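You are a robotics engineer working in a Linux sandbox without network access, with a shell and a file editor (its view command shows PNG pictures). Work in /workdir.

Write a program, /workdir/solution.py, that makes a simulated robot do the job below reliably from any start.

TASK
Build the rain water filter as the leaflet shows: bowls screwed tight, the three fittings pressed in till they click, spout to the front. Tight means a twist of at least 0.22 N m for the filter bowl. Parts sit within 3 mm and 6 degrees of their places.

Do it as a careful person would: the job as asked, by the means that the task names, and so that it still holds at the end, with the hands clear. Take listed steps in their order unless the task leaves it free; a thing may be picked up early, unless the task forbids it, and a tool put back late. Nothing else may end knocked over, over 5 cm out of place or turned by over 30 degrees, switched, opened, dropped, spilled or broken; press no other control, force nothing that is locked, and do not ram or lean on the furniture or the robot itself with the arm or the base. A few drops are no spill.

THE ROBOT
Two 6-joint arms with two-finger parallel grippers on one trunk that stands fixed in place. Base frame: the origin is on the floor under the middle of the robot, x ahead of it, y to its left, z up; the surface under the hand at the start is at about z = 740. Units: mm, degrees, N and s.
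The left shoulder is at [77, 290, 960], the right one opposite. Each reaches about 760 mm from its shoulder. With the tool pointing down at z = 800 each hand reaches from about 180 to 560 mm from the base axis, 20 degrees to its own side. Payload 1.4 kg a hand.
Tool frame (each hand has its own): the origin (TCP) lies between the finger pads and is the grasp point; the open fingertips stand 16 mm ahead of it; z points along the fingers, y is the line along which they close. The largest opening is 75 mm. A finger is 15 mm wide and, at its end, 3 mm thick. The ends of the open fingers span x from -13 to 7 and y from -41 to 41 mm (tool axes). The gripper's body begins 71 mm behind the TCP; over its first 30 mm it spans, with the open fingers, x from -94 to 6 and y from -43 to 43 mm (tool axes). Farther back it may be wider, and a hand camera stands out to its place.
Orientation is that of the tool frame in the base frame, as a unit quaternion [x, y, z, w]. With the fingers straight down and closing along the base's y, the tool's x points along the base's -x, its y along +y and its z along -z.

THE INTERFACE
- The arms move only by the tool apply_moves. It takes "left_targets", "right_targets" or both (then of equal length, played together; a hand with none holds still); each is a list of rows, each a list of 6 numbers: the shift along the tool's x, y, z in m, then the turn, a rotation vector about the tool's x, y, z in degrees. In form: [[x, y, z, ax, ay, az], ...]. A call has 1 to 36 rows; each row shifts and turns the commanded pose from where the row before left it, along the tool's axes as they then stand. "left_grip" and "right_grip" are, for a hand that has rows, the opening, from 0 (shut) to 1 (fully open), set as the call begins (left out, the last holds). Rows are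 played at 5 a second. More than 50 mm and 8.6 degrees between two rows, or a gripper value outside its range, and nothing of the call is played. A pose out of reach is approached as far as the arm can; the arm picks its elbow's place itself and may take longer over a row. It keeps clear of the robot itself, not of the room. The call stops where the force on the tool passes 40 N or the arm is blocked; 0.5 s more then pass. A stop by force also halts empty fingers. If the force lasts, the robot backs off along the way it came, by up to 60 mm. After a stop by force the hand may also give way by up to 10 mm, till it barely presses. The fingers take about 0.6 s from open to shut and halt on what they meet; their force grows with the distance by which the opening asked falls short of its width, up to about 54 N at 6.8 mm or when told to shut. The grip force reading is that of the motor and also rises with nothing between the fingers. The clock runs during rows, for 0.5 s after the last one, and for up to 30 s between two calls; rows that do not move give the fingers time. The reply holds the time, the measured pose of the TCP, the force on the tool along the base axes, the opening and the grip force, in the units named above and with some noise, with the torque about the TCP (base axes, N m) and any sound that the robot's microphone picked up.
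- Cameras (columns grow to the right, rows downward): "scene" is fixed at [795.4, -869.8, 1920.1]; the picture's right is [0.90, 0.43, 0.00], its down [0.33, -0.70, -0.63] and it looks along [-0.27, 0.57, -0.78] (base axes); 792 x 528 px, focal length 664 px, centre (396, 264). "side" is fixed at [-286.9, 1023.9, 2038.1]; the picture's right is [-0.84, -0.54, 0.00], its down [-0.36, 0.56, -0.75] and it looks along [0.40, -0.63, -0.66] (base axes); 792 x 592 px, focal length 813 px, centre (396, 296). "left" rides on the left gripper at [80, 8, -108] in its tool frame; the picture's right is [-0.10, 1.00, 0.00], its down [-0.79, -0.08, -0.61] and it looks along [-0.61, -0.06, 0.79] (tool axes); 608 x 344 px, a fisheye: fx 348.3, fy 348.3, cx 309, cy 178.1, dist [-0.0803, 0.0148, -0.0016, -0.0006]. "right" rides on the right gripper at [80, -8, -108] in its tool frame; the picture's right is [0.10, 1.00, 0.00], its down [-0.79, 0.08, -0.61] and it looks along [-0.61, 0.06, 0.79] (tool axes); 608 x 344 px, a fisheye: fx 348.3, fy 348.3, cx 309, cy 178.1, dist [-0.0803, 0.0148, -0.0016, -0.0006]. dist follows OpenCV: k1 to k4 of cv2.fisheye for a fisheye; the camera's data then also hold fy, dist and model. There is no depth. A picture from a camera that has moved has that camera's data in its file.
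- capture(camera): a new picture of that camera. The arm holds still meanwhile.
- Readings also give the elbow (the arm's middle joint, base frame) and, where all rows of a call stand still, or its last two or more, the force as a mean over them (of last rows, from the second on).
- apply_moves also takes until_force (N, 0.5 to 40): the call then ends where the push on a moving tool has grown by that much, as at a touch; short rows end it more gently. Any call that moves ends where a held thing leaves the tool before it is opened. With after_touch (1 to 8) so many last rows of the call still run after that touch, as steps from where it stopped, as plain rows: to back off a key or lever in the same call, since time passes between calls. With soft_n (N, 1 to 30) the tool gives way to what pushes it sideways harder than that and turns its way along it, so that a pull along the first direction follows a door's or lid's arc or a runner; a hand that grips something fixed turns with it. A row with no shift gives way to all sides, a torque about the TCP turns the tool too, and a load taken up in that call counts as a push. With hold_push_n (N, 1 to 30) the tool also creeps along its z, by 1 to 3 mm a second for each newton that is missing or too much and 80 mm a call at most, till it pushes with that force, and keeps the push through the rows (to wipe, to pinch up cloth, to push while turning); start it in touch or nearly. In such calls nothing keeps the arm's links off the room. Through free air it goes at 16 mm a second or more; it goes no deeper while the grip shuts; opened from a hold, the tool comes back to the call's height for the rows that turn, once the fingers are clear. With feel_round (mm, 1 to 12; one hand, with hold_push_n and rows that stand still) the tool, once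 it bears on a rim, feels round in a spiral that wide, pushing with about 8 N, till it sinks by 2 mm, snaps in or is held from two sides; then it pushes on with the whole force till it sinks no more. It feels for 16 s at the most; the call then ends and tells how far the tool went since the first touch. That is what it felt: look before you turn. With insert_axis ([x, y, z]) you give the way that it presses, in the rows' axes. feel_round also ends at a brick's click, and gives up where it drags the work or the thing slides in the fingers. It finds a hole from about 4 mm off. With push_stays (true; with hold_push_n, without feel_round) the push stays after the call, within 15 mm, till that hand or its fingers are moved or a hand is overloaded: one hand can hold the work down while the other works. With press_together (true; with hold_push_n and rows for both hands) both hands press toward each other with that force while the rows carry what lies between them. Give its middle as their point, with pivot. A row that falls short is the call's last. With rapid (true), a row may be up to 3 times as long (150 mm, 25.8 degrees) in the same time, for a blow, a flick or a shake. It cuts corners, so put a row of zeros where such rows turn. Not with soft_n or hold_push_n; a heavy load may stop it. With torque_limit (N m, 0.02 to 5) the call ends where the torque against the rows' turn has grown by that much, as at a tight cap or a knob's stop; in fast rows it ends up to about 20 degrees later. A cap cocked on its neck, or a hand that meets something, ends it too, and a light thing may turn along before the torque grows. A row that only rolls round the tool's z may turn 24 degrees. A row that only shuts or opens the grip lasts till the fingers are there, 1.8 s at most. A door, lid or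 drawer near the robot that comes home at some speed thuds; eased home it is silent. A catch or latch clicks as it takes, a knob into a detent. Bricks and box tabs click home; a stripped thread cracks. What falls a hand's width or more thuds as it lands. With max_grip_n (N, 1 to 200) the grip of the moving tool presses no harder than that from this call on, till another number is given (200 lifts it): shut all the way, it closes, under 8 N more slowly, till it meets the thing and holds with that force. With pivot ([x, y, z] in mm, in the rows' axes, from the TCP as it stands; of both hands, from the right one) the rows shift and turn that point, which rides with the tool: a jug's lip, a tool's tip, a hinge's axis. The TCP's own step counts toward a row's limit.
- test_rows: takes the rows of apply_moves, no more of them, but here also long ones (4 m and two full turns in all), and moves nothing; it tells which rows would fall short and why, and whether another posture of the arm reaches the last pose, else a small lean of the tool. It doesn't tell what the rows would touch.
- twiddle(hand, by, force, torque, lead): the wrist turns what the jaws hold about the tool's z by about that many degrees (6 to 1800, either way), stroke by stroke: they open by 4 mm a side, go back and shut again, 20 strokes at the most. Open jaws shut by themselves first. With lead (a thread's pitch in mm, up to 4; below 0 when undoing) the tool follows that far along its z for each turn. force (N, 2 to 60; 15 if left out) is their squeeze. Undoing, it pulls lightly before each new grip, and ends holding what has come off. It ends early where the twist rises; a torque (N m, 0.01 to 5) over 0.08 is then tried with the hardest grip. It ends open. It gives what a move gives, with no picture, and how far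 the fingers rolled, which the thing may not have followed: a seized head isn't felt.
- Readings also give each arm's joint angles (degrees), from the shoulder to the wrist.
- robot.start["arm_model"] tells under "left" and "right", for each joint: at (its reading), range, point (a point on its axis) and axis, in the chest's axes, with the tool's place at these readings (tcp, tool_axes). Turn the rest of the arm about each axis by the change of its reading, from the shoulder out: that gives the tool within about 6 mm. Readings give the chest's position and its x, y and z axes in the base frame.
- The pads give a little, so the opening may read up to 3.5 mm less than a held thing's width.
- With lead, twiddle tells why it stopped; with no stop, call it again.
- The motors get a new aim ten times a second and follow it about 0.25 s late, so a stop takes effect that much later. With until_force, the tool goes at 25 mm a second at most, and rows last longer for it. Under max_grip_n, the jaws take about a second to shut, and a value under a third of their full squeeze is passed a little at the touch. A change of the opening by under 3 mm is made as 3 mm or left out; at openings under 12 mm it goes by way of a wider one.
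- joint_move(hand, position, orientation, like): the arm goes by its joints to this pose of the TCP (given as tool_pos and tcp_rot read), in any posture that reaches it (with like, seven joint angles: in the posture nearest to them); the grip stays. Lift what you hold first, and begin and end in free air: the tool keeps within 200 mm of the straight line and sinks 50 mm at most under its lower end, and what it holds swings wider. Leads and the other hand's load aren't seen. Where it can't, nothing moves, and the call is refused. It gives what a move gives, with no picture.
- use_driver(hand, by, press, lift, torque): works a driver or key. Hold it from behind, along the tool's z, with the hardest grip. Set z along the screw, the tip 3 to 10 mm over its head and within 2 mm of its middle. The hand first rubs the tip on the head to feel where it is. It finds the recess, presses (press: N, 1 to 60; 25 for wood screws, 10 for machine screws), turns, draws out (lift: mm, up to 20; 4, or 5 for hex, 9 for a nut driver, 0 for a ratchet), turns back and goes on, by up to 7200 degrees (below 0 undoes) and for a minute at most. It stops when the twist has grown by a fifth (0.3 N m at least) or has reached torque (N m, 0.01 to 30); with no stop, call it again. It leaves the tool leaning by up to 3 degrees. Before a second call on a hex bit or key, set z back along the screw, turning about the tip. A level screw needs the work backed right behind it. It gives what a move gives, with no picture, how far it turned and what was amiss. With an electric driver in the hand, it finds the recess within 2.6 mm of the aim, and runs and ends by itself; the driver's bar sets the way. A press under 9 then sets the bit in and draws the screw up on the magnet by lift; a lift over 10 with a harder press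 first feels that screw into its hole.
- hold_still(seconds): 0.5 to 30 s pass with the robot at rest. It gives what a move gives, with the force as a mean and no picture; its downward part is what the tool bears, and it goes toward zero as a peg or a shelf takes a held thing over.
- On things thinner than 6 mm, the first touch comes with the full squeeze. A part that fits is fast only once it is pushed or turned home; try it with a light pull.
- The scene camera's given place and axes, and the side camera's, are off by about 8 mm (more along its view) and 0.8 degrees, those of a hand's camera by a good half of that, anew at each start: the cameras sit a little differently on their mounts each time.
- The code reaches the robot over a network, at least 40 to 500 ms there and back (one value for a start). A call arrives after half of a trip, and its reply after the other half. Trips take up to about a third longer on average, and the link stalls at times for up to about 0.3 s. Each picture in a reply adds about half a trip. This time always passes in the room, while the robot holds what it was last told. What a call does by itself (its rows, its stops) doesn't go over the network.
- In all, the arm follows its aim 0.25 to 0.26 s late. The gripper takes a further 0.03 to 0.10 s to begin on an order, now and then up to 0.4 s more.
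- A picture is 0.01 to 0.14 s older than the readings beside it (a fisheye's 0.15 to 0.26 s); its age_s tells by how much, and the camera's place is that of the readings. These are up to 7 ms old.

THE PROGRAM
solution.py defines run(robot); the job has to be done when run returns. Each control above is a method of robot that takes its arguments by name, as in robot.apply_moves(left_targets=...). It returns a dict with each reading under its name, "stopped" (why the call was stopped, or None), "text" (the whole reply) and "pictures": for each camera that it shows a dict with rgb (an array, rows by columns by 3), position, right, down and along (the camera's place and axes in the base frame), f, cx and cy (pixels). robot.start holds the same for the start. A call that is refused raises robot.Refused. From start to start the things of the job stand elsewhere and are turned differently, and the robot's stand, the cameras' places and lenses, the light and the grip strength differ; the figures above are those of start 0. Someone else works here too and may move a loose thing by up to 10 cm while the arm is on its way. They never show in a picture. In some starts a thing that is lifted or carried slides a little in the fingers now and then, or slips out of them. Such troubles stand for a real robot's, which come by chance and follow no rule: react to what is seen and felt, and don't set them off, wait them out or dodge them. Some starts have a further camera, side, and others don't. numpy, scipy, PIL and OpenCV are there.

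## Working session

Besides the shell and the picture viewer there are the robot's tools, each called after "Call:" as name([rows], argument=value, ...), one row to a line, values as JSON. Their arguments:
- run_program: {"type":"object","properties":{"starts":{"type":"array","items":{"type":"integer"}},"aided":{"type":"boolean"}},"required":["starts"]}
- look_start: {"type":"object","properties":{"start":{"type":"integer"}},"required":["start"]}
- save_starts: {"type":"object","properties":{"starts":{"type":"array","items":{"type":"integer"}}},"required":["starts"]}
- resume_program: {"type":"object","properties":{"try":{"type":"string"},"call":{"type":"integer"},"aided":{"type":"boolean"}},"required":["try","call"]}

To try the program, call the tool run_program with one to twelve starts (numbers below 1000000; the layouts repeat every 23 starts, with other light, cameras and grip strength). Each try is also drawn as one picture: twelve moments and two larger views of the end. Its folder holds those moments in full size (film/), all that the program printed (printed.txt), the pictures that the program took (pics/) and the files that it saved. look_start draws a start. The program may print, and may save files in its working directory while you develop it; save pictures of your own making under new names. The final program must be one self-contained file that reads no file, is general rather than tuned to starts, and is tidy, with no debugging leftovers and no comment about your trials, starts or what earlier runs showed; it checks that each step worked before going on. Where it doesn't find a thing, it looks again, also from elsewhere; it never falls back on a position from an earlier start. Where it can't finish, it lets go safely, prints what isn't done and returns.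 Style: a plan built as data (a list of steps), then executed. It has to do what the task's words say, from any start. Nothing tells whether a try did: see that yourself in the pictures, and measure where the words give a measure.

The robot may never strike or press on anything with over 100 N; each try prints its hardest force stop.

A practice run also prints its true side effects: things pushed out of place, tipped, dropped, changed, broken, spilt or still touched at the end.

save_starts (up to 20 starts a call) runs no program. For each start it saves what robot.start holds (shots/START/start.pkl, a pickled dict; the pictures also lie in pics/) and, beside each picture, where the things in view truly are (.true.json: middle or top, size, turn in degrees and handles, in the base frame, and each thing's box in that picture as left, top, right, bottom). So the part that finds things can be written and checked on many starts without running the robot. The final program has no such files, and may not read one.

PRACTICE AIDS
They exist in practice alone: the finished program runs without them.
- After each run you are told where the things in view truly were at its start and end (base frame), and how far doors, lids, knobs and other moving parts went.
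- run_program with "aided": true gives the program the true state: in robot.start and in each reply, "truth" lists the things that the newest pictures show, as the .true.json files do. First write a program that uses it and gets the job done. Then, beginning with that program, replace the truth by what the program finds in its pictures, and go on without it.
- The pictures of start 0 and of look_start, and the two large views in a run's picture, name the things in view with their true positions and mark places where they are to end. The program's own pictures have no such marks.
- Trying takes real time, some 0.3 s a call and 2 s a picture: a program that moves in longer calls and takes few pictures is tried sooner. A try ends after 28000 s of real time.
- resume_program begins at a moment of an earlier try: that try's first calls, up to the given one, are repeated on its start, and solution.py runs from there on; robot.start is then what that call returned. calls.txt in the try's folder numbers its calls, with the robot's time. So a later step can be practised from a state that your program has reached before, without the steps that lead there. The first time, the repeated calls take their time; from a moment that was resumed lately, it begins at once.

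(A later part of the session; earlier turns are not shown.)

```bash
cd /workdir; cat src/g_plan.py; cat dev/x_base.py dev/x_log.py dev/brief.sh
```

```text
# ---------------------------------------------------------------- choosing grasps

SPINS = np.arange(0.0, 360, 15)
TILTS = np.arange(-180.0, 180, 7.5)
HOVER = 60.0


@functools.cache
def grasps_of(kind):
    """Tool poses in a thing's frame, by grip and tilt and then by spin about its axis, and their drawbacks."""
    tools = np.array([tool_pose((0, 0, height), SPINS, tilt) @ shift(np.negative(pinch))
                      for height, pinch, _ in kind.grips for tilt in TILTS])
    drawbacks = np.repeat([grip[2] for grip in kind.grips], len(TILTS))[:, None] + 0 * SPINS
    if kind is GAUGE:
        drawbacks += 3 * ramp(angle_between(apply(tools, nominal_mount('left')[:3, 3]) - kind.middle, UP), 32, 22)
    arms = [piece for piece in kind.pieces if kind is SPOUT and piece.colour == 'chrome']
    for pieces, opening, least in [(kind.pieces, kind.width + 6, 1)] + [([piece], kind.width - 2, 3) for piece in arms]:
        balls = gripper_balls(opening)
        points, radii = apply(tools.reshape(-1, 4, 4), balls[:, :3]), balls[:, 3] + 3 * (balls[:, 2] < -55)
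        drawbacks[gaps(points, radii, [(pieces, np.eye(4))], 5).reshape(drawbacks.shape) < least] = np.inf
    return tools, drawbacks


@dataclass(eq=False)
class Station:
    """Where a thing is taken from or put.

    It is clear of everything at lift above the pose, and goes into a hole over the last entry of that. Care weighs
    a tilted hand. Parts that are yet to be mounted do not stand in the way of the station where it is at present.
    """
    pose: np.ndarray
    lift: float = 40.0
    entry: float = 0.0
    cost: float = 0.0
    care: float = 0.3
    present: bool = False


@dataclass
class Hold:
    """How a hand gets at a thing: the tool's pose in the thing's frame, the way out, and the opening on it."""
    arm: Arm
    station: Station
    tool: np.ndarray
    way: np.ndarray
    opening: float


def gap_cost(gap):
    return np.where(gap > -2, 10 / np.clip(gap, 1, 20) - 0.5 + 4 * np.maximum(1 - gap, 0), np.inf)


class Planner:
    """Finds the easiest way of getting a thing to a station, with a change of grasp or of hand where that helps."""
    LEG = 4.0

    def __init__(self, cell, thing, to_come=(), part=None):
        self.cell, self.thing, self.kind, self.to_come = cell, thing, part or thing.kind, list(to_come)
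        self.arms = list(cell.arms.values())
        self.tools, self.drawbacks = grasps_of(self.kind)
        self.openings = (min(self.kind.width + 22, 75), self.kind.width + 12, self.kind.width + 4)

    def level_costs(self, station, tools):
        """What can be told of grasps from the table alone."""
        T, balls = station.pose @ tools, gripper_balls(self.openings[1])
        gap = (T[..., 2, :3] @ balls[:, :3].T + T[..., 2, 3:] - balls[:, 3] + allowance(balls)).min(-1) - TABLE
        tilt, roll = angle_between(T[..., :3, 2], -UP), 90 - angle_between(T[..., :3, 1], UP)
        return np.where(gap > 2, station.care * (tilt / 45) ** 2 + (roll / 20) ** 2, np.inf), gap_cost(gap)

    def reach_costs(self, arm, station, tools):
        T = station.pose @ tools
        q = arm.joints(T)
        room = np.minimum(leeway(q), leeway(arm.joints(shift(0, 0, max(station.lift, HOVER)) @ T)))
        snags = sum(np.abs(q - snag).max(-1) < 14 for snag in arm.snags)
        return np.where(room > 2.5, 4 / np.maximum(room, 1) + 2 * snags, np.inf)

    def gap_costs(self, arm, station, tools):
        """The cost of the gaps round each grasp, with the best way out and opening for it."""
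        T = station.pose @ tools

        def least(way, distances, opening, k, itself=()):
            extra = [*itself, *([] if station.present else self.to_come)]
            q = arm.joints(shift(way[k] * distances[:, None, None]) @ T[k]).reshape(-1, 6)
            gap = self.cell.clearance(arm, np.nan_to_num(q), opening, [self.thing], extra, load=False, far=20)
            return np.where(leeway(q) > 1, gap, -99).reshape(len(distances), -1).min(0)

        up = np.tile(UP, (len(T), 1))
        loaded = least(up, np.linspace(0, station.lift, 4), self.kind.width, slice(None))
        best, ways, openings = np.full(len(T), -99.0), up.copy(), np.zeros(len(T))
        for way in (up, -T[:, :3, 2]):
            for opening in self.openings:
                k = np.nonzero((best < np.minimum(loaded, 6)) & (loaded > -2))[0]
                if len(k):
                    gap = least(way, np.array([0, 12, 25, 40, HOVER]), opening, k, [(self.kind.pieces, station.pose)])
                    k, gap = k[gap > best[k] + 0.5], gap[gap > best[k] + 0.5]
                    best[k], ways[k], openings[k] = gap, way[k], opening
        return gap_cost(np.minimum(best, loaded)), ways, openings

    def costs(self, station, exact=True, arms=None, tools=None):
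        """The cost of each grasp at a station, by arm; if not exact, as though nothing stood near."""
        drawbacks = self.drawbacks / 2 if tools is None else 0
        tools = self.tools if tools is None else tools
        level, table = self.level_costs(station, tools)
        out = []
        for arm in arms or self.arms:
            cost = drawbacks + level
            k = np.isfinite(cost)
            cost[k] += self.reach_costs(arm, station, tools[k])
            k = np.isfinite(cost)
            if k.any():
                cost[k] += self.gap_costs(arm, station, tools[k])[0] if exact else table[k]
            out.append(cost)
        return np.array(out)

    def hold(self, arm, station, tool):
        _, ways, openings = self.gap_costs(arm, station, tool[None])
        return Hold(arm, station, tool, ways[0], max(openings[0], self.kind.width + 10))

    def makeshifts(self, arm):
        """Places to put down a thing that lies so in the hand that none of its safe rests can be reached."""
        turns = [tool_pose((0, 0, 0), 0.0, tilt) @ arm.grasp for tilt in np.arange(-45, 70, 7.5)]
        leans = np.array([angle_between(turned[:3, 2], UP) for turned, _ in self.kind.waysides])
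        rests = [(turned, np.abs(angle_between(turned[:3, 2], UP) - leans).min() / 4) for turned in turns]
        stations = self.waysides(sorted(rests, key=lambda rest: rest[1])[:5])
        return stations + [Station(shift(0, 0, 7) @ s.pose, cost=s.cost + 4) for s in stations]

    def waysides(self, rests=None):
        """Free spots of the table where the thing can be put down, in its safe rests."""
        x, y, _ = self.cell.manifold.pose[:3, 3]
        spots = np.transpose(grid(np.arange(max(x - 215, 290), x + 130, 20), np.arange(y - 480, y + 490, 20), [TABLE + 15]))
        room = gaps(spots[:, None], np.array([self.kind.radius]), self.cell.scenery(self.thing) + self.cell.unknown, 55)
        worth = room - 0.05 * np.abs(norm(np.abs(spots[:, :2]) - (60, 300)) - 400)
        stations = []
        while len(stations) < 400 and (room > 12).any():
            k = np.argmax(np.where(room > 12, worth, -np.inf))
            for turned, cost in rests or self.kind.waysides:
                for yaw in [0] if turned[2, 2] > 0.999 and self.kind.round else range(0, 360, 30):
                    stations.append(Station(shift(*spots[k, :2], 0) @ rz(yaw) @ self.kind.resting(turned), cost=cost + 15 / room[k]))
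            room = np.where(norm(spots - spots[k]) < 95, 0, room)
        return stations

    def cheapest(self, costs):
        """Costs by arm and grasp; for a round thing, all spins of a grasp are the same grasp."""
        return costs.min(-1, keepdims=True) if self.kind.round else costs

    def chain(self, first, goals, tables, direct):
        """The cheapest stations that lead to one of the goals, and the whole cost for each first grasp."""
        stations = list(tables)
        cost = np.array([self.cheapest(tables[s]) for s in stations])
        flat, extra = cost.reshape(len(cost), -1), np.array([s.cost for s in stations])
        is_goal = np.array([s in goals for s in stations])
        rest = np.where(is_goal, extra, np.inf)
        for _ in range(3):
            rest = np.where(is_goal, extra, (flat + (flat + rest[:, None]).min(0)).min(1) + self.LEG + extra)
        through = flat + rest[:, None]
        opening = np.where(is_goal[:, None] & (not direct), np.inf, through)
        whole = first + opening.min(0).reshape(cost.shape[1:]) + self.LEG
        path = [opening[:, self.cheapest(whole).argmin()].argmin()]
        while not is_goal[path[-1]] and len(path) < 5:
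            path.append(through[:, (flat[path[-1]] + through.min(0)).argmin()].argmin())
        return [stations[k] for k in path], whole

    def lift(self):
        """How far the thing has to rise from where it is."""
        x, y, z = apply(inv(self.cell.manifold.pose), self.thing.pose[:3, 3])
        return max(SEATS[self.kind].clear - z, 40) if abs(x) < 42 and abs(y) < 215 and z > DECK - 5 else 40

    def first_leg(self, goals, direct=True):
        """The cost of the whole way, the hold to take the thing by, and the station to take it to."""
        start = Station(self.thing.pose, lift=self.lift(), present=True)
        first = self.costs(start)
        tables, exact = {}, set()
        for more in (lambda: goals, self.waysides) if np.isfinite(first.min()) else ():
            tables.update({s: self.costs(s, False) for s in more()})
            for _ in range(40):
                path, whole = self.chain(first, goals, tables, direct)
                if exact.issuperset(path) or np.isinf(whole.min()):
                    break
                tables.update({s: self.costs(s) for s in path if s not in exact})
                exact.update(path)
            if whole.min() < 2 * self.LEG + 3:
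                break
        if np.isinf(first.min()) or np.isinf(whole.min()):
            return np.inf, None, None
        arm, *grasp = np.unravel_index(whole.argmin(), whole.shape)
        return whole.min(), self.hold(self.arms[arm], start, self.tools[tuple(grasp)]), path[0]

    def landing(self, arm, stations):
        """The best hold at one of the stations for the thing as it lies in the hand, if there is any."""
        tools = rz(np.arange(0, 360, 7.5) if self.kind.round else np.zeros(1)) @ inv(arm.grasp)
        options = [(self.costs(s, False, [arm], tools).min() + s.cost, s) for s in stations]
        best = (np.inf, None, None)
        for least, station in sorted(options, key=lambda option: option[0]):
            if least < best[0]:
                costs = self.costs(station, True, [arm], tools)[0] + station.cost
                best = min(best, (costs.min(), station, tools[costs.argmin()]), key=lambda option: option[0])
        return self.hold(arm, *best[1:]) if best[1] else None

    def turnable(self, pose):
        """The turns away from a pose in the seat that can be undone there, stroke by stroke."""
        fine = functools.cache(lambda turn: self.costs(Station(pose @ rz(turn), lift=0, care=2)) < 9)
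        turns = []
        for step in (15.0, -15.0):
            turns += itertools.takewhile(lambda turn: (fine(turn - step) & fine(turn)).any(), step * np.arange(1, 10))
        return turns

    def turning_hold(self, pose, angle):
        """A hold for working on the thing in its seat, and how much of a turn by the angle it allows."""
        angle = np.clip(angle, -120, 120)
        turns = np.r_[0, angle - np.sign(angle) * np.arange(0, max(abs(angle) - 3, 1), 15)[::-1]]
        stations = [Station(pose @ rz(a), lift=0, care=2) for a in turns]
        costs = np.maximum.accumulate([self.costs(s) for s in stations])[1:]
        costs += 3 * (len(costs) / np.arange(1, len(turns)) - 1)[:, None, None, None]
        if np.isinf(costs.min()):
            return None, 0.0
        k, arm, *grasp = np.unravel_index(costs.argmin(), costs.shape)
        holds = [self.hold(self.arms[arm], s, self.tools[tuple(grasp)]) for s in stations[:k + 2]]
        holds[0].opening = min(hold.opening for hold in holds)
        return holds[0], turns[k + 1]

import pickle, time
_out = open('out.txt', 'w')
_print = print
def print(*a): _print(*a, file=_out, flush=True)
np.set_printoptions(precision=2, suppress=True, linewidth=190)
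import base64,zlib,traceback
NAMES={'seal':'rubber seal','bowl':'filter bowl','gauge':'pressure gauge','spout':'outlet spout'}
ALL={k.name:k for k,_ in INVENTORY}
class Spy:
    def __init__(s,r):
        s.r=r;s.n=0;s.said=set();s.t=r.start.get('time',0);s.truth=r.start.get('truth');s.pics=0;s.start=r.start;s.Refused=r.Refused
    def __getattr__(s,name):
        f=getattr(s.r,name)
        def call(**k):
            s.n+=1;rep=f(**k);s.t=rep.get('time',s.t)
            if name=='capture':s.truth=rep.get('truth');s.pics+=1
            if rep.get('stopped'):log('STOP',rep['stopped'])
            for l in rep.get('text','').splitlines():
                if l.lower().startswith('heard'):log(l)
                elif name!='capture' and not rep.get('stopped') and not l.startswith(('left_','right_','time','chest','truth')) and l[:25] not in s.said and 'joints allow' not in l:log('TEXT',l[:300]);s.said.add(l[:25])
            return rep
        return call
SPY=None;CELL_=None
def log(*a):print('%4d %4.0f'%(SPY.n,SPY.t),*a)
def r1(v):return str(np.round(v,1).tolist()).replace(' ','')
def to_true():
    M=CELL_.manifold.pose;return shift(490+50*round((M[0,3]-490)/50),10+50*round((M[1,3]-10)/50),740)@inv(M)
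def versus(kind,pose):
    P=to_true()@pose;c=apply(P,kind.middle);T=[t for t in SPY.truth or [] if t['name']==NAMES.get(kind.name,kind.name)]
    me='at%s tilt%d'%(str(np.round(c).astype(int).tolist()).replace(' ',''),round(angle_between(P[:3,2],UP)))+('' if kind.round else ' yaw%d'%wrap(heading(P[:3,0])+90))
    if not T:return me
    t=min(T,key=lambda t:norm(c-t['centre']));return me+' | true-est%s tilt%d'%(r1(t['centre']-c),t['tilt'])+('' if kind.round else ' yaw%d'%t['yaw'])
FITS=[]
_fit=fit_thing
def fit_thing(*a,**k):
    f=_fit(*a,**k);FITS.append(f);SW[0]=a[0] is SPOUT and a[1][2,2]>.9;del FITS[:-14];return f
def sh(n=1):
    r=' '.join('%d/%d'%(f.agreeing,f.expected) for f in (FITS if n>1 else [max(FITS[-(5 if SW[0] else 1):],key=lambda f:f.share)] if FITS else [])[-n:]);return r
SW=[0]
def wrapm(cls,name,before=None,after=None):
    old=getattr(cls,name)
    def new(self,*a,**k):
        if before:before(self,*a,**k)
        r=old(self,*a,**k)
        if after:after(self,r,*a,**k)
        return r
    setattr(cls,name,new)
def hd(h):
    T=h.station.pose@h.tool
    return '%s q%s tilt%d roll%d o%d%s'%(h.arm.hand[0],str(np.round(h.arm.joints(T)).astype(int).tolist()).replace(' ',''),angle_between(T[:3,2],-UP),90-angle_between(T[:3,1],UP),h.opening,'' if h.way[2]>.999 else ' back')
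def save_state(b):
    c=b.cell
    st=dict(M=c.manifold.pose,things=[(t.kind.name,t.pose,t.seat,t.lost,t.missed,t.faint,t.threaded,t.fast) for t in c.things],labels={y:k.name for y,k in b.labels.items()},
      arms={h:dict({k:getattr(a,k) for k in('lag','way','trim','tints','synced','aim','command','reading','opening')},cal=(a.calibration.values,a.calibration.spread,a.calibration.sightings,a.calibration.finger_sightings)) for h,a in c.arms.items()})
    pickle.dump(st,open('state_%d.pkl'%SPY.n,'wb'))
def step_in(name):
    def f(b,kind,y):
        log('==',name,kind.name,y,'cpu%d'%time.process_time());save_state(b)
    return f
for _n in('clear','place','screw','press'):wrapm(Builder,_n,step_in(_n))
wrapm(Builder,'take',lambda b,t,h:log(' take',t.kind.name,hd(h)))
wrapm(Builder,'grip',lambda b,k,h,g,*a:log('  aim',versus(k,g@inv(h.tool)),sh()),lambda b,r,k,h,g,*a:log('  gripped %.1f miss'%h.arm.opening,r1(h.arm.miss(g)),hd(h) if h.station.lift==0 else ''))
wrapm(Builder,'check_hand',lambda b,a:setattr(b,'g0',a.grasp),lambda b,s,a:log('  inhand',r1(untwist(a.grasp@shift(a.held.kind.middle)@inv(b.g0@shift(a.held.kind.middle)))[[4]]),r1(apply(a.grasp,a.held.kind.middle)-apply(b.g0,a.held.kind.middle)),sh(2),'o%.1f'%a.opening,versus(a.held.kind,s.pose@inv(a.calibration.mount())@a.grasp),'bias',r1(apply(s.bias,a.tool[:3,3])-a.tool[:3,3]) if s.sighting else None))
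_settle=Arm.settle
def settle(a,goal,back,point=(0,0,0),*x,**k):
    M=[];a.miss=lambda g,p=(0,0,0):(M.append(Arm.miss(a,g,p)),M[-1])[1]
    try:_settle(a,goal,back,point,*x,**k)
    finally:del a.miss
    if norm(M[-1])>2.5:log('   settle',r1(M),'F',r1(a.force))
Arm.settle=settle
wrapm(Planner,'makeshifts',lambda p,a:log(' MAKESHIFT'))
def played(a,r,aims,*x,**k):
    d=a.aim-a.reading
    if VERB or (np.abs(d).max()>5 and norm(a.force)<9):log('   OFF',a.hand[0],'aim',r1(a.aim),'d',r1(d),'F',r1(a.force),len(aims))
VERB=False
wrapm(Arm,'play',None,played)
def skipping(name):
    old=getattr(Builder,name)
    setattr(Builder,name,lambda b,k,y:None if STATE and (name=='clear' and any(t.seat is not None for t in b.cell.things) or b.seated(k,y) and (b.seated(k,y).fast or k not in(BOWL,HOSE_TAIL,GAUGE,SPOUT))) else old(b,k,y))
def lower_in(b,a,st,g):
    log('  lower',hd(b.way_out[a]),'to',r1((to_true()@st.pose)[:3,3]));b.cell.goal=(g,a.grasp[:3,3])
wrapm(Builder,'lower',lower_in,lambda b,r,a,st,g:log('   down',r1(a.miss(g,a.grasp[:3,3])),'F',r1(a.force)))
def pushed(a,r,f,p,q):
    log("   push",max(f),r1(apply(inv(CELL_.manifold.pose)@a.tool,p)),'F',r1(a.force))
wrapm(Arm,'push',None,pushed)
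wrapm(Builder,'confirm',None,lambda b,r,a,t,*x:log('  confirm',versus(t.kind,t.pose),sh()))
def swung(b,r,a,g,s,e,f=0):
    if r>.3:log('   swing %.0f torque %.2f'%(e,r),r1(a.miss(g(e))))
    b.swings=getattr(b,'swings',[])+[(e-s,r)]
wrapm(Builder,'swing',None,swung)
def screwed(b,r,k,y):log('  turned',sum(d for d,_ in b.swings if d<0),'free torque',r1(np.percentile([t*100 for d,t in b.swings if d<-10],[10,50,90])))
wrapm(Builder,'screw',lambda b,k,y:setattr(b,'swings',[]),screwed)
class Abort(Exception):pass
def recovering(b):
    log(' recover');b.troubles=getattr(b,'troubles',0)+1
    if b.troubles>MAXT:raise Abort()
MAXT=14
wrapm(Builder,'recover',recovering)
wrapm(Builder,'astray',None,lambda b,r,t:t.kind.round or log('  astray %.1f'%r,versus(t.kind,t.pose),sh()))
wrapm(Watcher,'seek',lambda w,t:log(' SEEK',t.kind.name,versus(t.kind,t.pose),sh()),lambda w,r,t:log('  found',versus(t.kind,t.pose),sh()))
def surveyed(w,labels):
    log('survey',[k.name[:4] for k in labels.values()],'pics',SPY.pics,'sightings',[len(a.calibration.sightings) for a in w.cell.arms.values()]);SPY.truth=[t for T in SEEN[::-1] for t in T]
    print('   ',[(t.kind.name[:5],versus(t.kind,t.pose).split('true-est')[-1].split(' ')[0]) for t in w.cell.things]);BUILDER.labels=labels
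SEEN=[]
wrapm(Watcher,'survey',None,surveyed)
def looked(c,s,a):
    SEEN.append(SPY.truth or [])
    pickle.dump(dict(pose=s.pose,mount=a.calibration.mount(),opening=a.opening,hand=a.hand,M=c.manifold.pose,truth=SPY.truth,held=a.held and (a.held.kind.name,a.grasp),things=[(t.kind.name,t.pose) for t in c.standing(c.manifold)]),open('look_%d.pkl'%SPY.n,'wb'))
wrapm(Cell,'look',None,looked)
STATE=globals().get('STATE')
for _n in('clear','place','screw','press'):skipping(_n)
def built(b,r,robot):
    global CELL_,BUILDER
    CELL_,BUILDER=b.cell,b
    if STATE:
        st=pickle.loads(zlib.decompress(base64.b64decode(STATE)));c=b.cell;c.manifold=Thing(MANIFOLD,st['M']);c.things=[Thing(ALL[n],*x) for n,*x in st['things']]
        for h,d in st['arms'].items():
            a=c.arms[h];k=a.calibration;k.values,k.spread,k.sightings,k.finger_sightings=d.pop('cal');a.__dict__.update(d)
        for t in c.things:
            if t.kind is BOWL and t.seat is not None and len(st['things'][0])<6 and np.allclose(t.pose,b.seat_pose(t.seat,SEATS[BOWL].home)):t.fast=True
        b.labels={y:ALL[n] for y,n in st['labels'].items()};b.watcher.survey=lambda:b.labels
wrapm(Builder,'__init__',None,built)
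_run=run
def run(robot):
    global SPY
    SPY=Spy(robot)
    if STATE:
        SPY.start=robot.hold_still(seconds=.5);SPY.n=CALL+1
    try:_run(SPY)
    except Exception:print(traceback.format_exc())
    log('END pics',SPY.pics,'cpu%d'%time.process_time())
#!/bin/bash
# brief.sh RUNPREFIX
for d in $(ls -d /workdir/runs/$1_* | sort -t t -k3 -n); do echo "--- $(basename $d)"; grep -E "Trouble|TEXT|OFF|SEEK|STOP|found|END|Not done|MAKESHIFT|Error|Abort|settle|heard: [^s]" $d/out.txt | grep -v "^Trouble: the .* arm was stopped" | sed 's/; the commanded pose is now the measured one//' | cut -c1-170 | head -${2:-24}; done
```

```bash
cd /workdir; sed -n 1,330p src/h_work.py
```

```text
# ---------------------------------------------------------------- keeping track of the things

INVENTORY = [(LEAFLET, 1), (BOWL, 3), *[(kind, 1) for kind in CARTRIDGES.values()], (SEAL_REST, 1), (HOLDER, 1),
             (SEAL, 3), (HOSE_TAIL, 1), (GAUGE, 1), (SPOUT, 1)]


class Watcher:
    """Finds the things, notices when one is no longer where it was, and finds it again."""

    def __init__(self, cell):
        self.cell = cell

    def find_manifold(self):
        cell = self.cell
        shots = [Shot(picture, stated_pose(picture), []) for picture in cell.robot.start['pictures'].values()]
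        cell.unknown = [([block('dark', (200, 900), (-800, 800), (TABLE, TABLE + 110))], np.eye(4))]
        for arm, swing in itertools.product(cell.arms.values(), (25, 0, 45)):
            pose = find_manifold(shots)
            if pose is not None:
                cell.manifold = Thing(MANIFOLD, pose)
                cell.unknown = [([block('dark', (-300, 300), (-700, 700), (0, 100)),
                                  block('dark', (105, 400), (-320, 250), (0, 290))], pose)]
                return
            cell.travel(arm, np.array([swing, 0, 85, 65, 90, 0.0]))
            pictures = [cell.robot.capture(camera=name)['pictures'][name] for name in (arm.hand, 'scene')]
            shots = [Shot(picture, stated_pose(picture), []) for picture in pictures] + shots[:4]
        raise Trouble('the manifold is nowhere to be seen')

    def sweep(self, calibrate=False):
        """Pictures of the whole table."""
        cell, shots = self.cell, []
        points = cell.table_points()
        wanted = np.full(len(points), 2)
        for arm in cell.arms.values():
            new = cell.calibrate(arm) if calibrate else self.views(apply(cell.manifold.pose, (0, 0, DECK)), 400, 1, arm)
            for shot in new[:3:2]:
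                wanted -= shot.sees(points, 22) & (norm(points - shot.pose[:3, 3]) < 520)
            shots += new + list(cell.sweep(arm, points, wanted, new[0]))
        for shot in shots:
            shot.pose = shot.arm.calibration.camera(shot.q, shot.sighting)
        return shots

    def whole_table(self, shots):
        centre = self.cell.manifold.pose[:2, 3]
        return Search(shots, centre - (330, 640), centre + (390, 640))

    def survey(self):
        """Finds everything; returns the cartridge that the label of each neck asks for."""
        cell = self.cell
        self.find_manifold()
        for arm in cell.arms.values():
            arm.calibration.learn_mount(Shot(cell.robot.start['pictures'][arm.hand], None, arm.tints), arm.opening)
        shots = self.sweep(calibrate=True)
        labels = self.read_labels(shots)
        for _ in range(3):
            search, missing = self.whole_table(shots), []
            for kind, count in INVENTORY:
                count -= sum(thing.kind is kind for thing in cell.things)
                fits = search.find(kind, cell.scenery(), count) if count else []
                cell.things += [Thing(kind, kind.tidy(fit.pose)) for fit in fits]
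                missing += [kind] * (count - len(fits))
            if not missing:
                break
            shots = self.sweep()
        if any(kind in SEATS for kind in missing):
            raise Trouble('not found: ' + ', '.join(kind.name for kind in missing))
        cell.unknown = [(cell.unknown[0][0][1:], cell.manifold.pose)] if LEAFLET in missing else []
        return labels

    def read_labels(self, shots):
        points = apply(self.cell.manifold.pose, [(-42, y + LABEL_OFFSET, LABEL_HEIGHT) for y in NECKS])
        seen = np.array([shot.sees(points) & (shot.pose[2, 3] - TABLE < 1.5 * (points[:, 0] - shot.pose[0, 3])) for shot in shots])
        shares = {colour: (np.array([pick(shot.map(colour), shot.pixels(points)) for shot in shots]) * seen).sum(0) / (seen.sum(0) + 1)
                  for colour in CARTRIDGES}
        order = max(itertools.permutations(CARTRIDGES), key=lambda order: sum(shares[c][k] for k, c in enumerate(order)))
        return {y: CARTRIDGES[colour] for y, colour in zip(NECKS, order)}

    def look(self, arm, *but):
        """Takes a picture, and marks as lost what it should show but does not."""
        shot = self.cell.look(arm)
        camera = inv(shot.pose)
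        for thing in self.cell.standing(self.cell.manifold, *but):
            distance = norm(apply(camera, thing.middle))
            if thing.seat is None and distance < 380 and shot.sees(apply(thing.pose, thing.kind.skin)).mean() > 0.75:
                scenery = self.cell.scenery(thing) + arm.load()
                fit = fit_thing(thing.kind, thing.pose, level_spread(thing.kind, thing.pose, 3, 2, 1, 3), [shot], scenery, (5, 2.5))
                thing.lost = fit.expected > 25 and fit.share < (0.08 if thing.faint else 0.15)
        return shot

    def views(self, point, distance, count, arm=None, start=0, across=(0, 0, 0)):
        """Pictures of a place from different sides, by the given arm or else the nearer one, rather across a direction."""
        cell, shots, used = self.cell, [], []
        arms = sorted(cell.arms.values(), key=lambda a: (a is not arm, -SIDE[a.hand] * point[1]))
        sides = np.roll([(-40, 40), (35, 50), (0, 75), (0, 25), (-70, 55), (70, 35)], -start, 0)
        for arm in arms:
            angles = sides + (cell.bearing(arm, point), 0)
            along = np.abs((rz(angles[:, 0]) @ ry(angles[:, 1]))[:, :3, 0] @ across) > 0.65
            for azimuth, depression in angles[np.argsort(along, kind='stable')]:
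                posture = cell.viewpoint(arm, point, azimuth, depression, distance) if len(shots) < count else None
                if posture is not None and all(np.abs(posture - q).max() > 10 for q in used):
                    cell.travel(arm, posture)
                    shots.append(cell.look(arm))
                    used.append(posture)
        if not shots:
            raise Trouble('a place cannot be looked at')
        return shots

    def side_view(self, thing, arm):
        return self.views(thing.middle, 145 + thing.kind.radius, 1, arm, across=thing.pose[:3, 2])

    def refit(self, thing, shots, sideways=3.0, upward=2.0, lean=2.0):
        """Takes the thing's pose from the pictures, or marks it as lost; tells whether they show it."""
        kind, scenery = thing.kind, self.cell.scenery(thing)

        def best_of(*spins):
            return max((fit_thing(kind, pose, level_spread(kind, pose, sideways, upward, lean, 6), shots, scenery)
                        for pose in thing.pose @ rz(np.array(spins, float))), key=lambda fit: fit.share)

        fit = best_of(0).unless(best_of(14, -14, 28, -28), 1) if kind is SPOUT else best_of(0)
        thing.lost = not thing.shows_in(fit)
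        if not thing.lost:
            thing.pose = kind.tidy(fit.pose)
        return not thing.lost

    def seek(self, thing):
        """Looks for a lost thing, first round where it was and then everywhere."""
        kind, middle, was = thing.kind, thing.middle, thing.pose
        rests = list(kind.rests)
        for base in self.cell.standing() if kind in SEATS else ():
            if base.kind in FIRM and (np.abs(apply(inv(base.pose), middle)) < base.kind.corners.max(0) + 90).all():
                tops = [FIRM[base.kind]] + [NECK_TOP] * (base.kind is MANIFOLD and kind in (SEAL, BOWL))
                rests += [(turned, on, heights) for turned, raised, heights in kind.rests if not raised for on in tops]
        shots = []
        for attempt in range(3):
            if attempt < 2:
                shots += self.views(middle, 230 + 100 * attempt, 3, start=3 * attempt)
            search = Search(shots, middle[:2] - 190, middle[:2] + 190) if attempt < 2 else self.whole_table(self.sweep())
            for fit in search.find(kind, self.cell.scenery(), 3 if kind in SEATS else 1, rests, lean=6, hints=[was]):
                thing.pose, thing.lost = kind.tidy(fit.pose), False
                thing.faint = norm(thing.middle - middle) < 4
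                with contextlib.suppress(Trouble):
                    if norm(thing.middle - middle) < 50 or self.refit(thing, self.views(thing.middle, 190, 2), lean=4):
                        return
                thing.pose, thing.lost = was, True
        thing.missed += 1
        if kind not in SEATS:
            thing.lost = False
            return
        if thing.missed > 1:
            self.cell.things.remove(thing)
        raise Trouble(f'the {kind.name} is nowhere to be seen')

    def catch_up(self):
        for thing in list(self.cell.things):
            if thing.lost:
                self.seek(thing)


# ---------------------------------------------------------------- handling the things

HOPS = [np.zeros(3)] + [apply(rz(angle), (radius, 0, 0)) for radius, angles in
                        ((2.0, (0, 180, 60, 240, 120, 300)), (3.8, (0, 180, 30, 210, 330, 150, 60, 240, 300, 120, 90, 270)))
                        for angle in np.array(angles, float)]


class Builder:
    """Does the steps of the plan."""
    PITCH = 3.0

    def __init__(self, robot):
        self.cell = Cell(robot)
        self.watcher = Watcher(self.cell)
        self.way_out = {}

    def seat_pose(self, y, height, yaw=180.0):
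        return self.cell.manifold.pose @ shift(0, y, height) @ rz(yaw)

    def goals(self, kind, y):
        """The ways of setting a part into its seat; the spout may face anywhere that it can be turned back from."""
        seat, turns = SEATS[kind], [0.0]
        if not kind.round:
            spout = next(t for t in self.cell.things if t.kind is kind)
            turns += Planner(self.cell, spout).turnable(self.seat_pose(y, seat.release))
        return [Station(self.seat_pose(y, seat.release, 180.0 + turn), seat.clear - seat.release, seat.rim - seat.release,
                        abs(turn) / 60, care=1) for turn in turns]

    def seated(self, kind, y):
        return next((t for t in self.cell.things if t.kind is kind and t.seat == y), None)

    def spare(self, kind):
        things = [t for t in self.cell.things if t.kind is kind and t.seat is None]
        if not things:
            raise Trouble(f'no {kind.name} is at hand')
        return things

    def sits(self, thing, y):
        seat = SEATS[thing.kind]
        x, dy, z = apply(inv(self.seat_pose(y, 0)), thing.pose[:3, 3])
        lowest = seat.loose if thing.kind is BOWL and not thing.threaded else seat.home
        return (not thing.lost and math.hypot(x, dy) < 3.5 and lowest - 4.5 < z < seat.loose + 4.5
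                and angle_between(thing.pose[:3, 2], UP) < (6 if thing.kind is SEAL else 10))

    # -- grasping and letting go

    def approach(self, thing, hold, pose):
        """Takes the open hand to the thing's side and returns a picture from there."""
        cell, arm = self.cell, hold.arm
        cell.travel(arm, arm.joints(shift(HOVER * hold.way) @ pose @ hold.tool), hold.opening)
        shot = self.watcher.look(arm, thing)
        if any(other.lost and norm(other.middle - thing.middle) < 220 for other in cell.things):
            raise Trouble(f'something has moved near the {thing.kind.name}')
        return shot

    def grip(self, kind, hold, goal, force=200):
        arm = hold.arm
        self.way_out[arm] = hold
        arm.settle(goal, 25 * hold.way, tolerance=1.3, along=1.3)
        arm.wait(5, 0, max_grip_n=force)
        if not max(0.3 * kind.width, kind.width - 5.5) < arm.opening < kind.width + 2.5:
            raise Trouble(f'the fingers have not got the {kind.name}')

    def let_go(self, kind, hold):
        arm = hold.arm
        arm.relax()
        arm.wait(3, kind.width + 9)
        arm.held = None
        arm.wait(2, hold.opening)
        arm.withdraw(HOVER * hold.way)
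        self.way_out.pop(arm, None)

    def sidestep(self, thing, hold, tool):
        """The shift along the fingers' line that keeps the open fingers off the thing's neighbours."""
        steps, balls = np.linspace(-1, 1, 9) * min((hold.opening - thing.kind.width) / 2, 6), gripper_balls(hold.opening)
        points = np.concatenate([apply(shift(far * hold.way) @ tool @ shift(0, steps, 0), balls[:, :3]) for far in (3, 12, 24)], 1)
        room = gaps(points, np.tile(balls[:, 3], 3), self.cell.scenery(thing), 4)
        return shift(0, 0.0 if thing.kind is SEAL else steps[np.argmax(room - 0.3 * np.abs(steps))], 0)

    def take(self, thing, hold):
        arm, kind = hold.arm, thing.kind
        shots = self.watcher.side_view(thing, arm) if kind is not SEAL else []
        shots.append(self.approach(thing, hold, thing.pose))
        if not self.watcher.refit(thing, shots, 2.5, 1.2):
            raise Trouble(f'the {kind.name} is not where it was')
        spin = heading((inv(thing.pose) @ hold.station.pose)[:3, 0]) if kind.round else 0.0
        thing_pose = thing.pose @ rz(spin)
        pose = shots[-1].bias @ thing_pose
        thing.lost, thing.seat = True, None
        tips = apply(thing_pose @ hold.tool, finger_sections(hold.opening)[:, 0].reshape(-1, 3))
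        floor = np.clip(apply(thing_pose, kind.corners)[:, 2].min(), TABLE, TABLE + 4)
        rise = np.clip(min(floor + 1.5, thing.middle[2] - 4.5) - tips[:, 2].min(), 0, 2 + kind.width / 10)
        self.grip(kind, hold, shift(0, 0, rise) @ pose @ hold.tool @ self.sidestep(thing, hold, thing_pose @ hold.tool))
        x, _, z, _, turn, _ = untwist(inv(arm.tool) @ pose @ hold.tool)
        thing.lost, arm.held, arm.grasp = False, thing, twist((x, 0, z, 0, turn, 0)) @ inv(hold.tool)
        arm.width, arm.sure = arm.opening, True
        arm.withdraw(hold.station.lift * UP)
        del self.way_out[arm]

    def check_hand(self, arm):
        """Looks at how the thing lies in the hand; returns the picture."""
        thing, kind = arm.held, arm.held.kind
        if arm.empty:
            raise Trouble(f'the {kind.name} has slipped out of the hand')
        shot = self.watcher.look(arm)
        tool, roll = shot.pose @ inv(arm.calibration.mount()), 5 if kind is SEAL else 1
        pose = tool @ arm.grasp

        def fit_from(start, far, turn, radii):
            spread = spread_about(start, tool, far, 0.4, far, roll, turn, roll)
            return fit_thing(kind, start, spread, [shot], self.cell.scenery(), radii, slack=0.2)

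        turn, wide = 0.5 if shot.end_on(pose) else 2, (9, 6, 4, 2.5, 1.5)
        fit = fit_from(pose, 1.3, turn, (3, 2, 1.5)).unless(fit_from(pose, 4, turn, wide), 1.15)
        if fit.share < 0.3:
            ways = (pose[:3, 2], tool[:3, 2])
            slid = [shift(far * way) @ pose for way in ways for far in (-22, -11, 11, 22)]
            slid += [tool @ ry(angle) @ arm.grasp for angle in (-32.0, -16.0, 0.0, 16.0, 32.0)]
            fit = fit.unless(max((fit_from(start, 3, 6, wide) for start in slid), key=lambda other: other.share), 2)
        if fit.share > 0.2:
            arm.grasp = inv(tool) @ fit.pose
        unseen = fit.share <= 0.2 and kind.name not in PORTS and not thing.faint
        if arm.sure and (unseen or abs(arm.opening - arm.width) > 2):
            arm.sure, thing.faint = False, thing.faint or unseen
            raise Trouble(f'the {kind.name} has shifted in the hand')
        return shot

    def lower(self, arm, station, goal):
        """Sets the held thing down; where it stands on the rim of its hole, tries beside that spot."""
        foot, heights = arm.grasp[:3, 3], []
        if not arm.sure:
            with contextlib.suppress(Trouble):
                arm.glide(shift(0, 0, -3) @ goal, 3)
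            return
        if station.lift > 60:
            arm.settle(shift(0, 0, station.lift - 12) @ goal, 12 * UP, foot, 1.5)
            arm.glide(shift(0, 0, 20) @ goal, 5)

        def attempt(hop):
            at = shift(hop) @ goal
            arm.settle(shift(0, 0, station.entry + 5) @ at, 15 * UP, foot, 0.7 if station.care == 1 else 1.5, 2)
            if station.entry and arm.miss(at, foot)[2] > station.entry + 8.5:
                raise Trouble(f'the {arm.held.kind.name} touches sooner than it should')
            arm.glide(shift(0, 0, -2) @ at, 2.5)
            if station.entry:
                arm.push([3] * 3, foot, arm.q)
            return arm.miss(goal, foot)

        for hop in HOPS:
            *aside, height = attempt(hop)
            heights.append(height)
            if station.entry and norm(aside) > 6.5 and height < 0:
                break
            if not station.entry or height < max(0.5 * station.entry, min(max(heights), station.entry + 2) - 3.5):
                return
        raise Trouble(f'the {arm.held.kind.name} does not go into its hole')

    def put(self, arm, *choices):
        """Puts the held thing on the best of the first stations that allow it, else aside; returns the station."""
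        thing = arm.held
        planner = Planner(self.cell, thing)
        for _ in range(3):
            hold = next(filter(None, (planner.landing(arm, stations) for stations in choices)), None)
            hold = hold or planner.landing(arm, planner.waysides()) or planner.landing(arm, planner.makeshifts(arm))
            if not hold:
                raise Trouble(f'there is no place for the {thing.kind.name}')
            tool, grasp = hold.station.pose @ hold.tool, arm.grasp
            self.cell.travel(arm, arm.joints(shift(0, 0, hold.station.lift) @ tool))
            shot = self.check_hand(arm)
            if alike(thing.kind, grasp, arm.grasp, 3, 5):
```

```bash
cd /workdir; sed -n 330,600p src/h_work.py
```

```text
            if alike(thing.kind, grasp, arm.grasp, 3, 5):
                break
        self.way_out[arm] = hold
        self.lower(arm, hold.station, shot.bias @ tool @ grasp @ inv(arm.grasp))
        thing.pose = tool @ grasp
        self.let_go(thing.kind, hold)
        return hold.station

    def confirm(self, arm, thing, pose, sideways=3.0, upward=1.0):
        """Looks whether the thing is near the pose, and looks for it if not."""
        thing.pose = pose
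        shots = [self.watcher.look(arm, thing)]
        if thing.kind is SPOUT or (thing.kind is not SEAL and shots[0].end_on(pose)):
            shots += self.watcher.side_view(thing, arm)
        if not self.watcher.refit(thing, shots, sideways, upward):
            self.watcher.seek(thing)

    def recover(self):
        """Gets the hands free and empty after a step has failed."""
        for arm in self.cell.arms.values():
            hold = self.way_out.pop(arm, None)
            arm.snags += [arm.joints(hold.station.pose @ hold.tool)] if hold else []
            arm.wait(4, 0 if arm.held else None)
            arm.sure = arm.sure and abs(arm.opening - arm.width) < 2
            if arm.held and arm.empty:
                arm.held.pose = shift(*arm.tool[:2, 3], TABLE)
                arm.held.lost, arm.held = True, None
            if hold and not arm.held:
                arm.relax()
                arm.wait(3, hold.opening)
            if hold or not arm.synced:
                rise = hold.way * HOVER if hold and not arm.held else UP * (hold.station.lift if hold else 30)
                with contextlib.suppress(Trouble):
                    arm.withdraw(rise)
            if arm.held:
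                thing = arm.held
                self.put(arm)
                self.confirm(arm, thing, thing.pose)

    def abandon(self, arm):
        """Lowers the held thing straight down till it touches something, and lets go there."""
        with contextlib.suppress(Trouble):
            arm.withdraw((TABLE - 3 - apply(arm.tool @ arm.grasp, arm.held.kind.corners)[:, 2].min()) * UP, 4, until_force=18)
        arm.wait(4, arm.held.kind.width + 15)
        arm.held = None
        arm.withdraw(HOVER * UP)

    # -- the steps

    def clear(self, kind, y):
        """Moves a fitting aside while that can be done, if the bowls would bar the way to it."""
        self.watcher.catch_up()
        thing = self.spare(kind)[0]
        bowls = [(BOWL.pieces, self.seat_pose(neck, SEATS[BOWL].home)) for neck in NECKS]
        planner = Planner(self.cell, thing, bowls)
        now, later = (planner.costs(Station(thing.pose, present=present)).min() for present in (True, False))
        if later > now + 3:
            _, hold, station = planner.first_leg(self.goals(kind, y), direct=False)
            if hold:
                self.take(thing, hold)
                self.put(hold.arm, [station])
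                self.confirm(hold.arm, thing, thing.pose)

    def carry(self, things, y):
        """Takes the handiest of some like things to the seat, or to a place on the way there."""
        kind = things[0].kind
        goals, seat = self.goals(kind, y), SEATS[kind]
        legs = [(*Planner(self.cell, thing).first_leg(goals), thing) for thing in things]
        _, hold, station, thing = min(legs, key=lambda leg: leg[0])
        if not hold:
            raise Trouble(f'there is no grasp for the {kind.name}')
        self.take(thing, hold)
        if self.put(hold.arm, [station], goals) in goals:
            self.confirm(hold.arm, thing, shift(0, 0, seat.loose - seat.release) @ thing.pose, 0.8, 2)
        else:
            self.confirm(hold.arm, thing, thing.pose)

    def place(self, kind, y):
        """Brings a part of the kind to its seat."""
        for _ in range(7):
            self.watcher.catch_up()
            for thing in self.cell.things:
                if thing.kind is kind and thing.seat in (None, y) and not thing.fast:
                    thing.seat = y if self.sits(thing, y) else None
            if self.seated(kind, y):
                return
            spare = self.spare(kind)
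            self.carry([t for t in spare if norm(t.middle[:2] - self.seat_pose(y, 0)[:2, 3]) < 55] or spare, y)
        raise Trouble(f'the {kind.name} does not sit in its place')

    def swing(self, arm, goal, start, end, force=0.0):
        """Turns the hand about a seat's axis; goal gives the tool's pose for an angle."""
        angles = np.linspace(start, end, int(abs(end - start) / 6) + 2)[1:]
        extra = arm.bend_for(-force * UP, arm.tool[:3, 3])
        aims = arm.aims_for(arm.joints(np.array([goal(a) for a in angles])), extra)
        arm.play(aims + aims[-1:] * 2)
        return abs(arm.torque[2])

    def screw(self, kind, y):
        """Turns a bowl down its thread and tightens it."""
        thing, seat = self.seated(kind, y), SEATS[kind]
        hold, stroke = Planner(self.cell, thing).turning_hold(self.seat_pose(y, seat.home), -360)
        if not hold:
            raise Trouble('there is no grasp for turning the bowl')
        arm, pose = hold.arm, self.seat_pose(y, thing.pose[2, 3] - TABLE)
        bias, turned = self.approach(thing, hold, pose).bias, 0.0

        def goal(angle):
            height = max(pose[2, 3] - TABLE - self.PITCH * turned / 360, seat.home)
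            return bias @ self.seat_pose(y, height) @ rz(angle) @ hold.tool

        thing.lost, thing.threaded, twist_felt = True, True, 0.0
        self.grip(kind, hold, goal(0), 30)
        while twist_felt < 0.45 and turned < 1500:
            angles = np.linspace(0, stroke, int(abs(stroke) / 35) + 2)
            for start, end in zip(angles, angles[1:]):
                twist_felt, turned = self.swing(arm, goal, start, end, 2.5), turned + start - end
                if twist_felt > 0.45:
                    break
            arm.relax()
            arm.wait(3, hold.opening)
            self.swing(arm, goal, end, 0)
            arm.wait(5, 0, max_grip_n=30 if twist_felt < 0.45 else 200)
        for angle in np.arange(0, max(stroke, -30), -1.5):
            twist_felt = self.swing(arm, goal, angle, angle - 1.5)
            if twist_felt > 0.8:
                break
        self.let_go(kind, hold)
        thing.pose, thing.lost = self.seat_pose(y, seat.home), False
        if twist_felt < 0.55 or turned < 360 * (seat.loose - seat.home) / self.PITCH - 200:
            self.watcher.refit(thing, self.watcher.views(thing.middle, 220, 2, start=3), 1, 5)
        thing.fast = twist_felt > 0.55 and self.sits(thing, y) and thing.pose[2, 3] < TABLE + seat.home + 3
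        if not thing.fast:
            thing.threaded = twist_felt > 0.45
            raise Trouble('the bowl is not screwed home')

    def astray(self, thing):
        """The turn that brings a thing in its port to the front without passing the bowls."""
        return 0.0 if thing.kind.round else (90 - heading((inv(self.cell.manifold.pose) @ thing.pose)[:3, 0])) % 360 - 270

    def swivel(self, arm, thing, goal, turn):
        """Turns the spout in the hand till the pictures show it facing the front; tells whether they do."""
        start, y = 0.0, thing.seat
        for _ in range(5):
            self.swing(arm, goal, start, turn, 1.5)
            thing.pose = self.seat_pose(y, SEATS[SPOUT].home + 2, 180 - self.astray(thing) + turn - start)
            if not self.watcher.refit(thing, [self.cell.look(arm)], 0.8, 1.2):
                return False
            start, turn = turn, turn + self.astray(thing)
            if not 1.5 < abs(turn - start) < 20:
                break
        return abs(turn - start) < 2.5

    def press(self, kind, y):
        """Turns a fitting the right way round in its port and presses it in."""
        thing, seat, part = self.seated(kind, y), SEATS[kind], BARB if kind is HOSE_TAIL else kind
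        if thing.fast:
            return
        for _ in range(4):
            wanted = self.astray(thing)
            pose = self.seat_pose(y, np.clip(thing.pose[2, 3] - TABLE, seat.home + 1, seat.loose + 1), 180 - wanted)
            hold, turn = Planner(self.cell, thing, part=part).turning_hold(pose, wanted)
            if not hold:
                self.carry([thing], y)
                break
            arm = hold.arm
            pose = self.approach(thing, hold, pose).bias @ pose
            thing.lost = True
            self.grip(part, hold, pose @ hold.tool)
            ready = kind.round or self.swivel(arm, thing, lambda angle: pose @ rz(angle) @ hold.tool, turn)
            if ready and self.click(arm, inv(hold.tool)[:3, 3]):
                thing.pose, thing.lost, thing.fast = self.seat_pose(y, seat.home), False, True
            self.let_go(part, hold)
            if thing.fast:
                return
            self.watcher.seek(thing)
            if ready or not self.sits(thing, y):
                break
        raise Trouble(f'the {kind.name} has not clicked home')

    def click(self, arm, foot):
        """Presses harder and harder till the fitting in the hand clicks."""
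        arm.sounds, posture = '', arm.q
        for force in (6, 12, 17, 22, 26, 30):
            with contextlib.suppress(Trouble):
                arm.push([0.9 * force, 0.95 * force, force, 0.97 * force, 6, 6], foot, posture)
            if 'snap' in arm.sounds or 'click' in arm.sounds:
                return True
        return False


# ---------------------------------------------------------------- the plan

@dataclass
class Step:
    words: str
    kind: Kind
    y: float
    actions: tuple
    needed: bool = True


def make_plan(cell, labels):
    """The leaflet's stages in their order; within a stage the steps' order is free."""
    def necks(*kinds):
        side = np.mean([apply(inv(cell.manifold.pose), t.middle)[1] for t in cell.things if t.kind in kinds])
        return sorted(NECKS, key=lambda y: -abs(y - side))

    fittings = [(kind, PORTS[kind.name]) for kind in (HOSE_TAIL, GAUGE, SPOUT)]
    return [[Step(f'the {kind.name} laid within reach', kind, y, ('clear',), False) for kind, y in fittings],
            [Step(f'the seal on neck {NECKS.index(y) + 1}', SEAL, y, ('place',)) for y in necks(SEAL)],
            [Step(f'the {labels[y].name} in its neck', labels[y], y, ('place',)) for y in necks(*labels.values())],
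            [Step(f'the bowl screwed on neck {NECKS.index(y) + 1}', BOWL, y, ('place', 'screw')) for y in necks(BOWL)],
            [Step(f'the {kind.name} pressed in', kind, y, ('place', 'press')) for kind, y in fittings]]


def attempt(action, *arguments):
    """Tells whether the action went through."""
    try:
        action(*arguments)
    except (Trouble, ArithmeticError, LookupError, ValueError) as trouble:
        print(f'Trouble: {trouble}.')
        return False
    return True


def execute(builder, plan):
    """Does the plan's stages as far as that goes; returns the steps that are left."""
    for k, stage in enumerate(plan):
        waiting = list(stage)
        for step in [step for _ in range(2) for step in stage for _ in range(3)]:
            if step in waiting:
                if all(attempt(getattr(builder, action), step.kind, step.y) for action in step.actions):
                    waiting.remove(step)
                elif not any(attempt(builder.recover) for _ in range(3)):
                    return [step for step in sum(plan[k + 1:], waiting) if step.needed]
        if any(step.needed for step in waiting):
            return sum(plan[k + 1:], waiting)
    return []


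def build(builder):
    left = execute(builder, make_plan(builder.cell, builder.watcher.survey()))
    print('Not done: ' + '; '.join(step.words for step in left) + '.' if left else 'The filter is built.')


def run(robot):
    builder = Builder(robot)
    if not attempt(build, builder):
        print('Not done: the whole filter.')
    for arm in builder.cell.arms.values():
        if arm.held:
            attempt(builder.abandon, arm)
        attempt(builder.cell.park, arm)
```

```bash
cd /workdir; cat dev/sub.py; cat dev/t44.py; cat dev/t45.py; cat resume.sh
```

```text
def sub(f,a,b):
    f='/workdir/src/'+f;s=open(f).read(); assert s.count(a)==1,(f,a,s.count(a)); open(f,'w').write(s.replace(a,b))
exec(open('/workdir/dev/t42.py').read())
import time,resource
run=sys.argv[1];S=[load_look(run,n) for n in looks(run) if n<=int(open(f'/workdir/runs/{run}/out.txt').read().split()[0])]
M=S[-1].d['M'];scen=[(MANIFOLD.pieces,M)];se=Search(S,M[:2,3]-(330,640),M[:2,3]+(390,640))
for kind,count in INVENTORY:
    t=time.process_time();F=se.find(kind,scen,count);scen+=[(kind.pieces,kind.tidy(f.pose)) for f in F]
    print(kind.name,'%.1f s'%(time.process_time()-t),[(f.agreeing,f.expected) for f in F],'%d MB'%(resource.getrusage(0).ru_maxrss/1000))
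exec(open('/workdir/dev/t42.py').read())
NAMES={'seal':'rubber seal','bowl':'filter bowl','gauge':'pressure gauge','spout':'outlet spout'}
out=[]
runs=sorted(os.path.basename(r) for p in ('026','029','035','036','038') for r in glob.glob(f'/workdir/runs/{p}_*'))[int(sys.argv[1])::2]
for run in runs:
    if not os.path.exists(f'/workdir/runs/{run}/film.png'):continue
    txt=open(f'/workdir/runs/{run}/out.txt').read()
    off=np.median([eval(x) for x in __import__('re').findall(r"\('[a-z ]+', '(\[[^]]*\])'\)",txt)],0);off=np.round(off/50)*50
    for n in looks(run)[15:]:
        d=pickle.load(open(f'/workdir/runs/{run}/look_{n}.pkl','rb'))
        if not d['held'] or not __import__('re').search(r'^ *%d +\d+   inhand'%n,txt,8):continue
        s=load_look(run,n);kind,pose=s.things[-1];tool=d['pose']@inv(d['mount']);M=d['M']
        M0=shift(490+50*round((M[0,3]-490)/50),10+50*round((M[1,3]-10)/50),740)@shift(off)
        T=[apply(M@inv(M0),t['centre']) for t in d['truth'] or [] if t['name']==NAMES.get(kind.name,kind.name)]
        if not T:continue
        c=min(T,key=lambda c:norm(c-apply(pose,kind.middle)))
        scen=[(MANIFOLD.pieces,M)]+[(k.pieces,Q) for k,Q in s.things[:-1]];roll=5 if kind is SEAL else 1
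        def fit_from(start,far,turn,radii):
            return fit_thing(kind,start,spread_about(start,tool,far,.4,far,roll,turn,roll),[s],scen,radii,slack=.2)
        turn,wide=.5 if s.end_on(pose) else 2,(9,6,4,2.5,1.5)
        rec=lambda F:(F.agreeing,F.expected,inv(tool)[:3,:3]@(c-apply(F.pose,kind.middle)),angle_between(F.pose[:3,2],pose[:3,2]))
        r=dict(run=run,n=n,kind=kind.name,err0=inv(tool)[:3,:3]@(c-apply(pose,kind.middle)),axis=(inv(tool)@pose)[:3,2],end_on=s.end_on(pose),o=d['opening'],narrow=rec(fit_from(pose,1.3,turn,(3,2,1.5))),wide=rec(fit_from(pose,4,turn,wide)))
        r['axial']={f:rec(fit_from(shift(f*pose[:3,2])@pose,3,turn,wide)) for f in (-36,-27,-18,-9,9,18,27)} if kind is not SEAL else {}
        r['out']={f:rec(fit_from(shift(f*tool[:3,2])@pose,3,turn,wide)) for f in (9,18)}
        out.append(r)
pickle.dump(out,open('/tmp/ih%s.pkl'%sys.argv[1],'wb'))
#!/bin/bash
# resume.sh RUN CALL [dev files]
cd /workdir; r=$1; c=$2; shift; shift
python3 -c "
import base64,zlib
print('STATE=%r;CALL=$c'%base64.b64encode(zlib.compress(open('runs/$r/state_$c.pkl','rb').read())).decode())" > /tmp/state.py
./mk.sh /tmp/state.py dev/x_log.py "$@"
```

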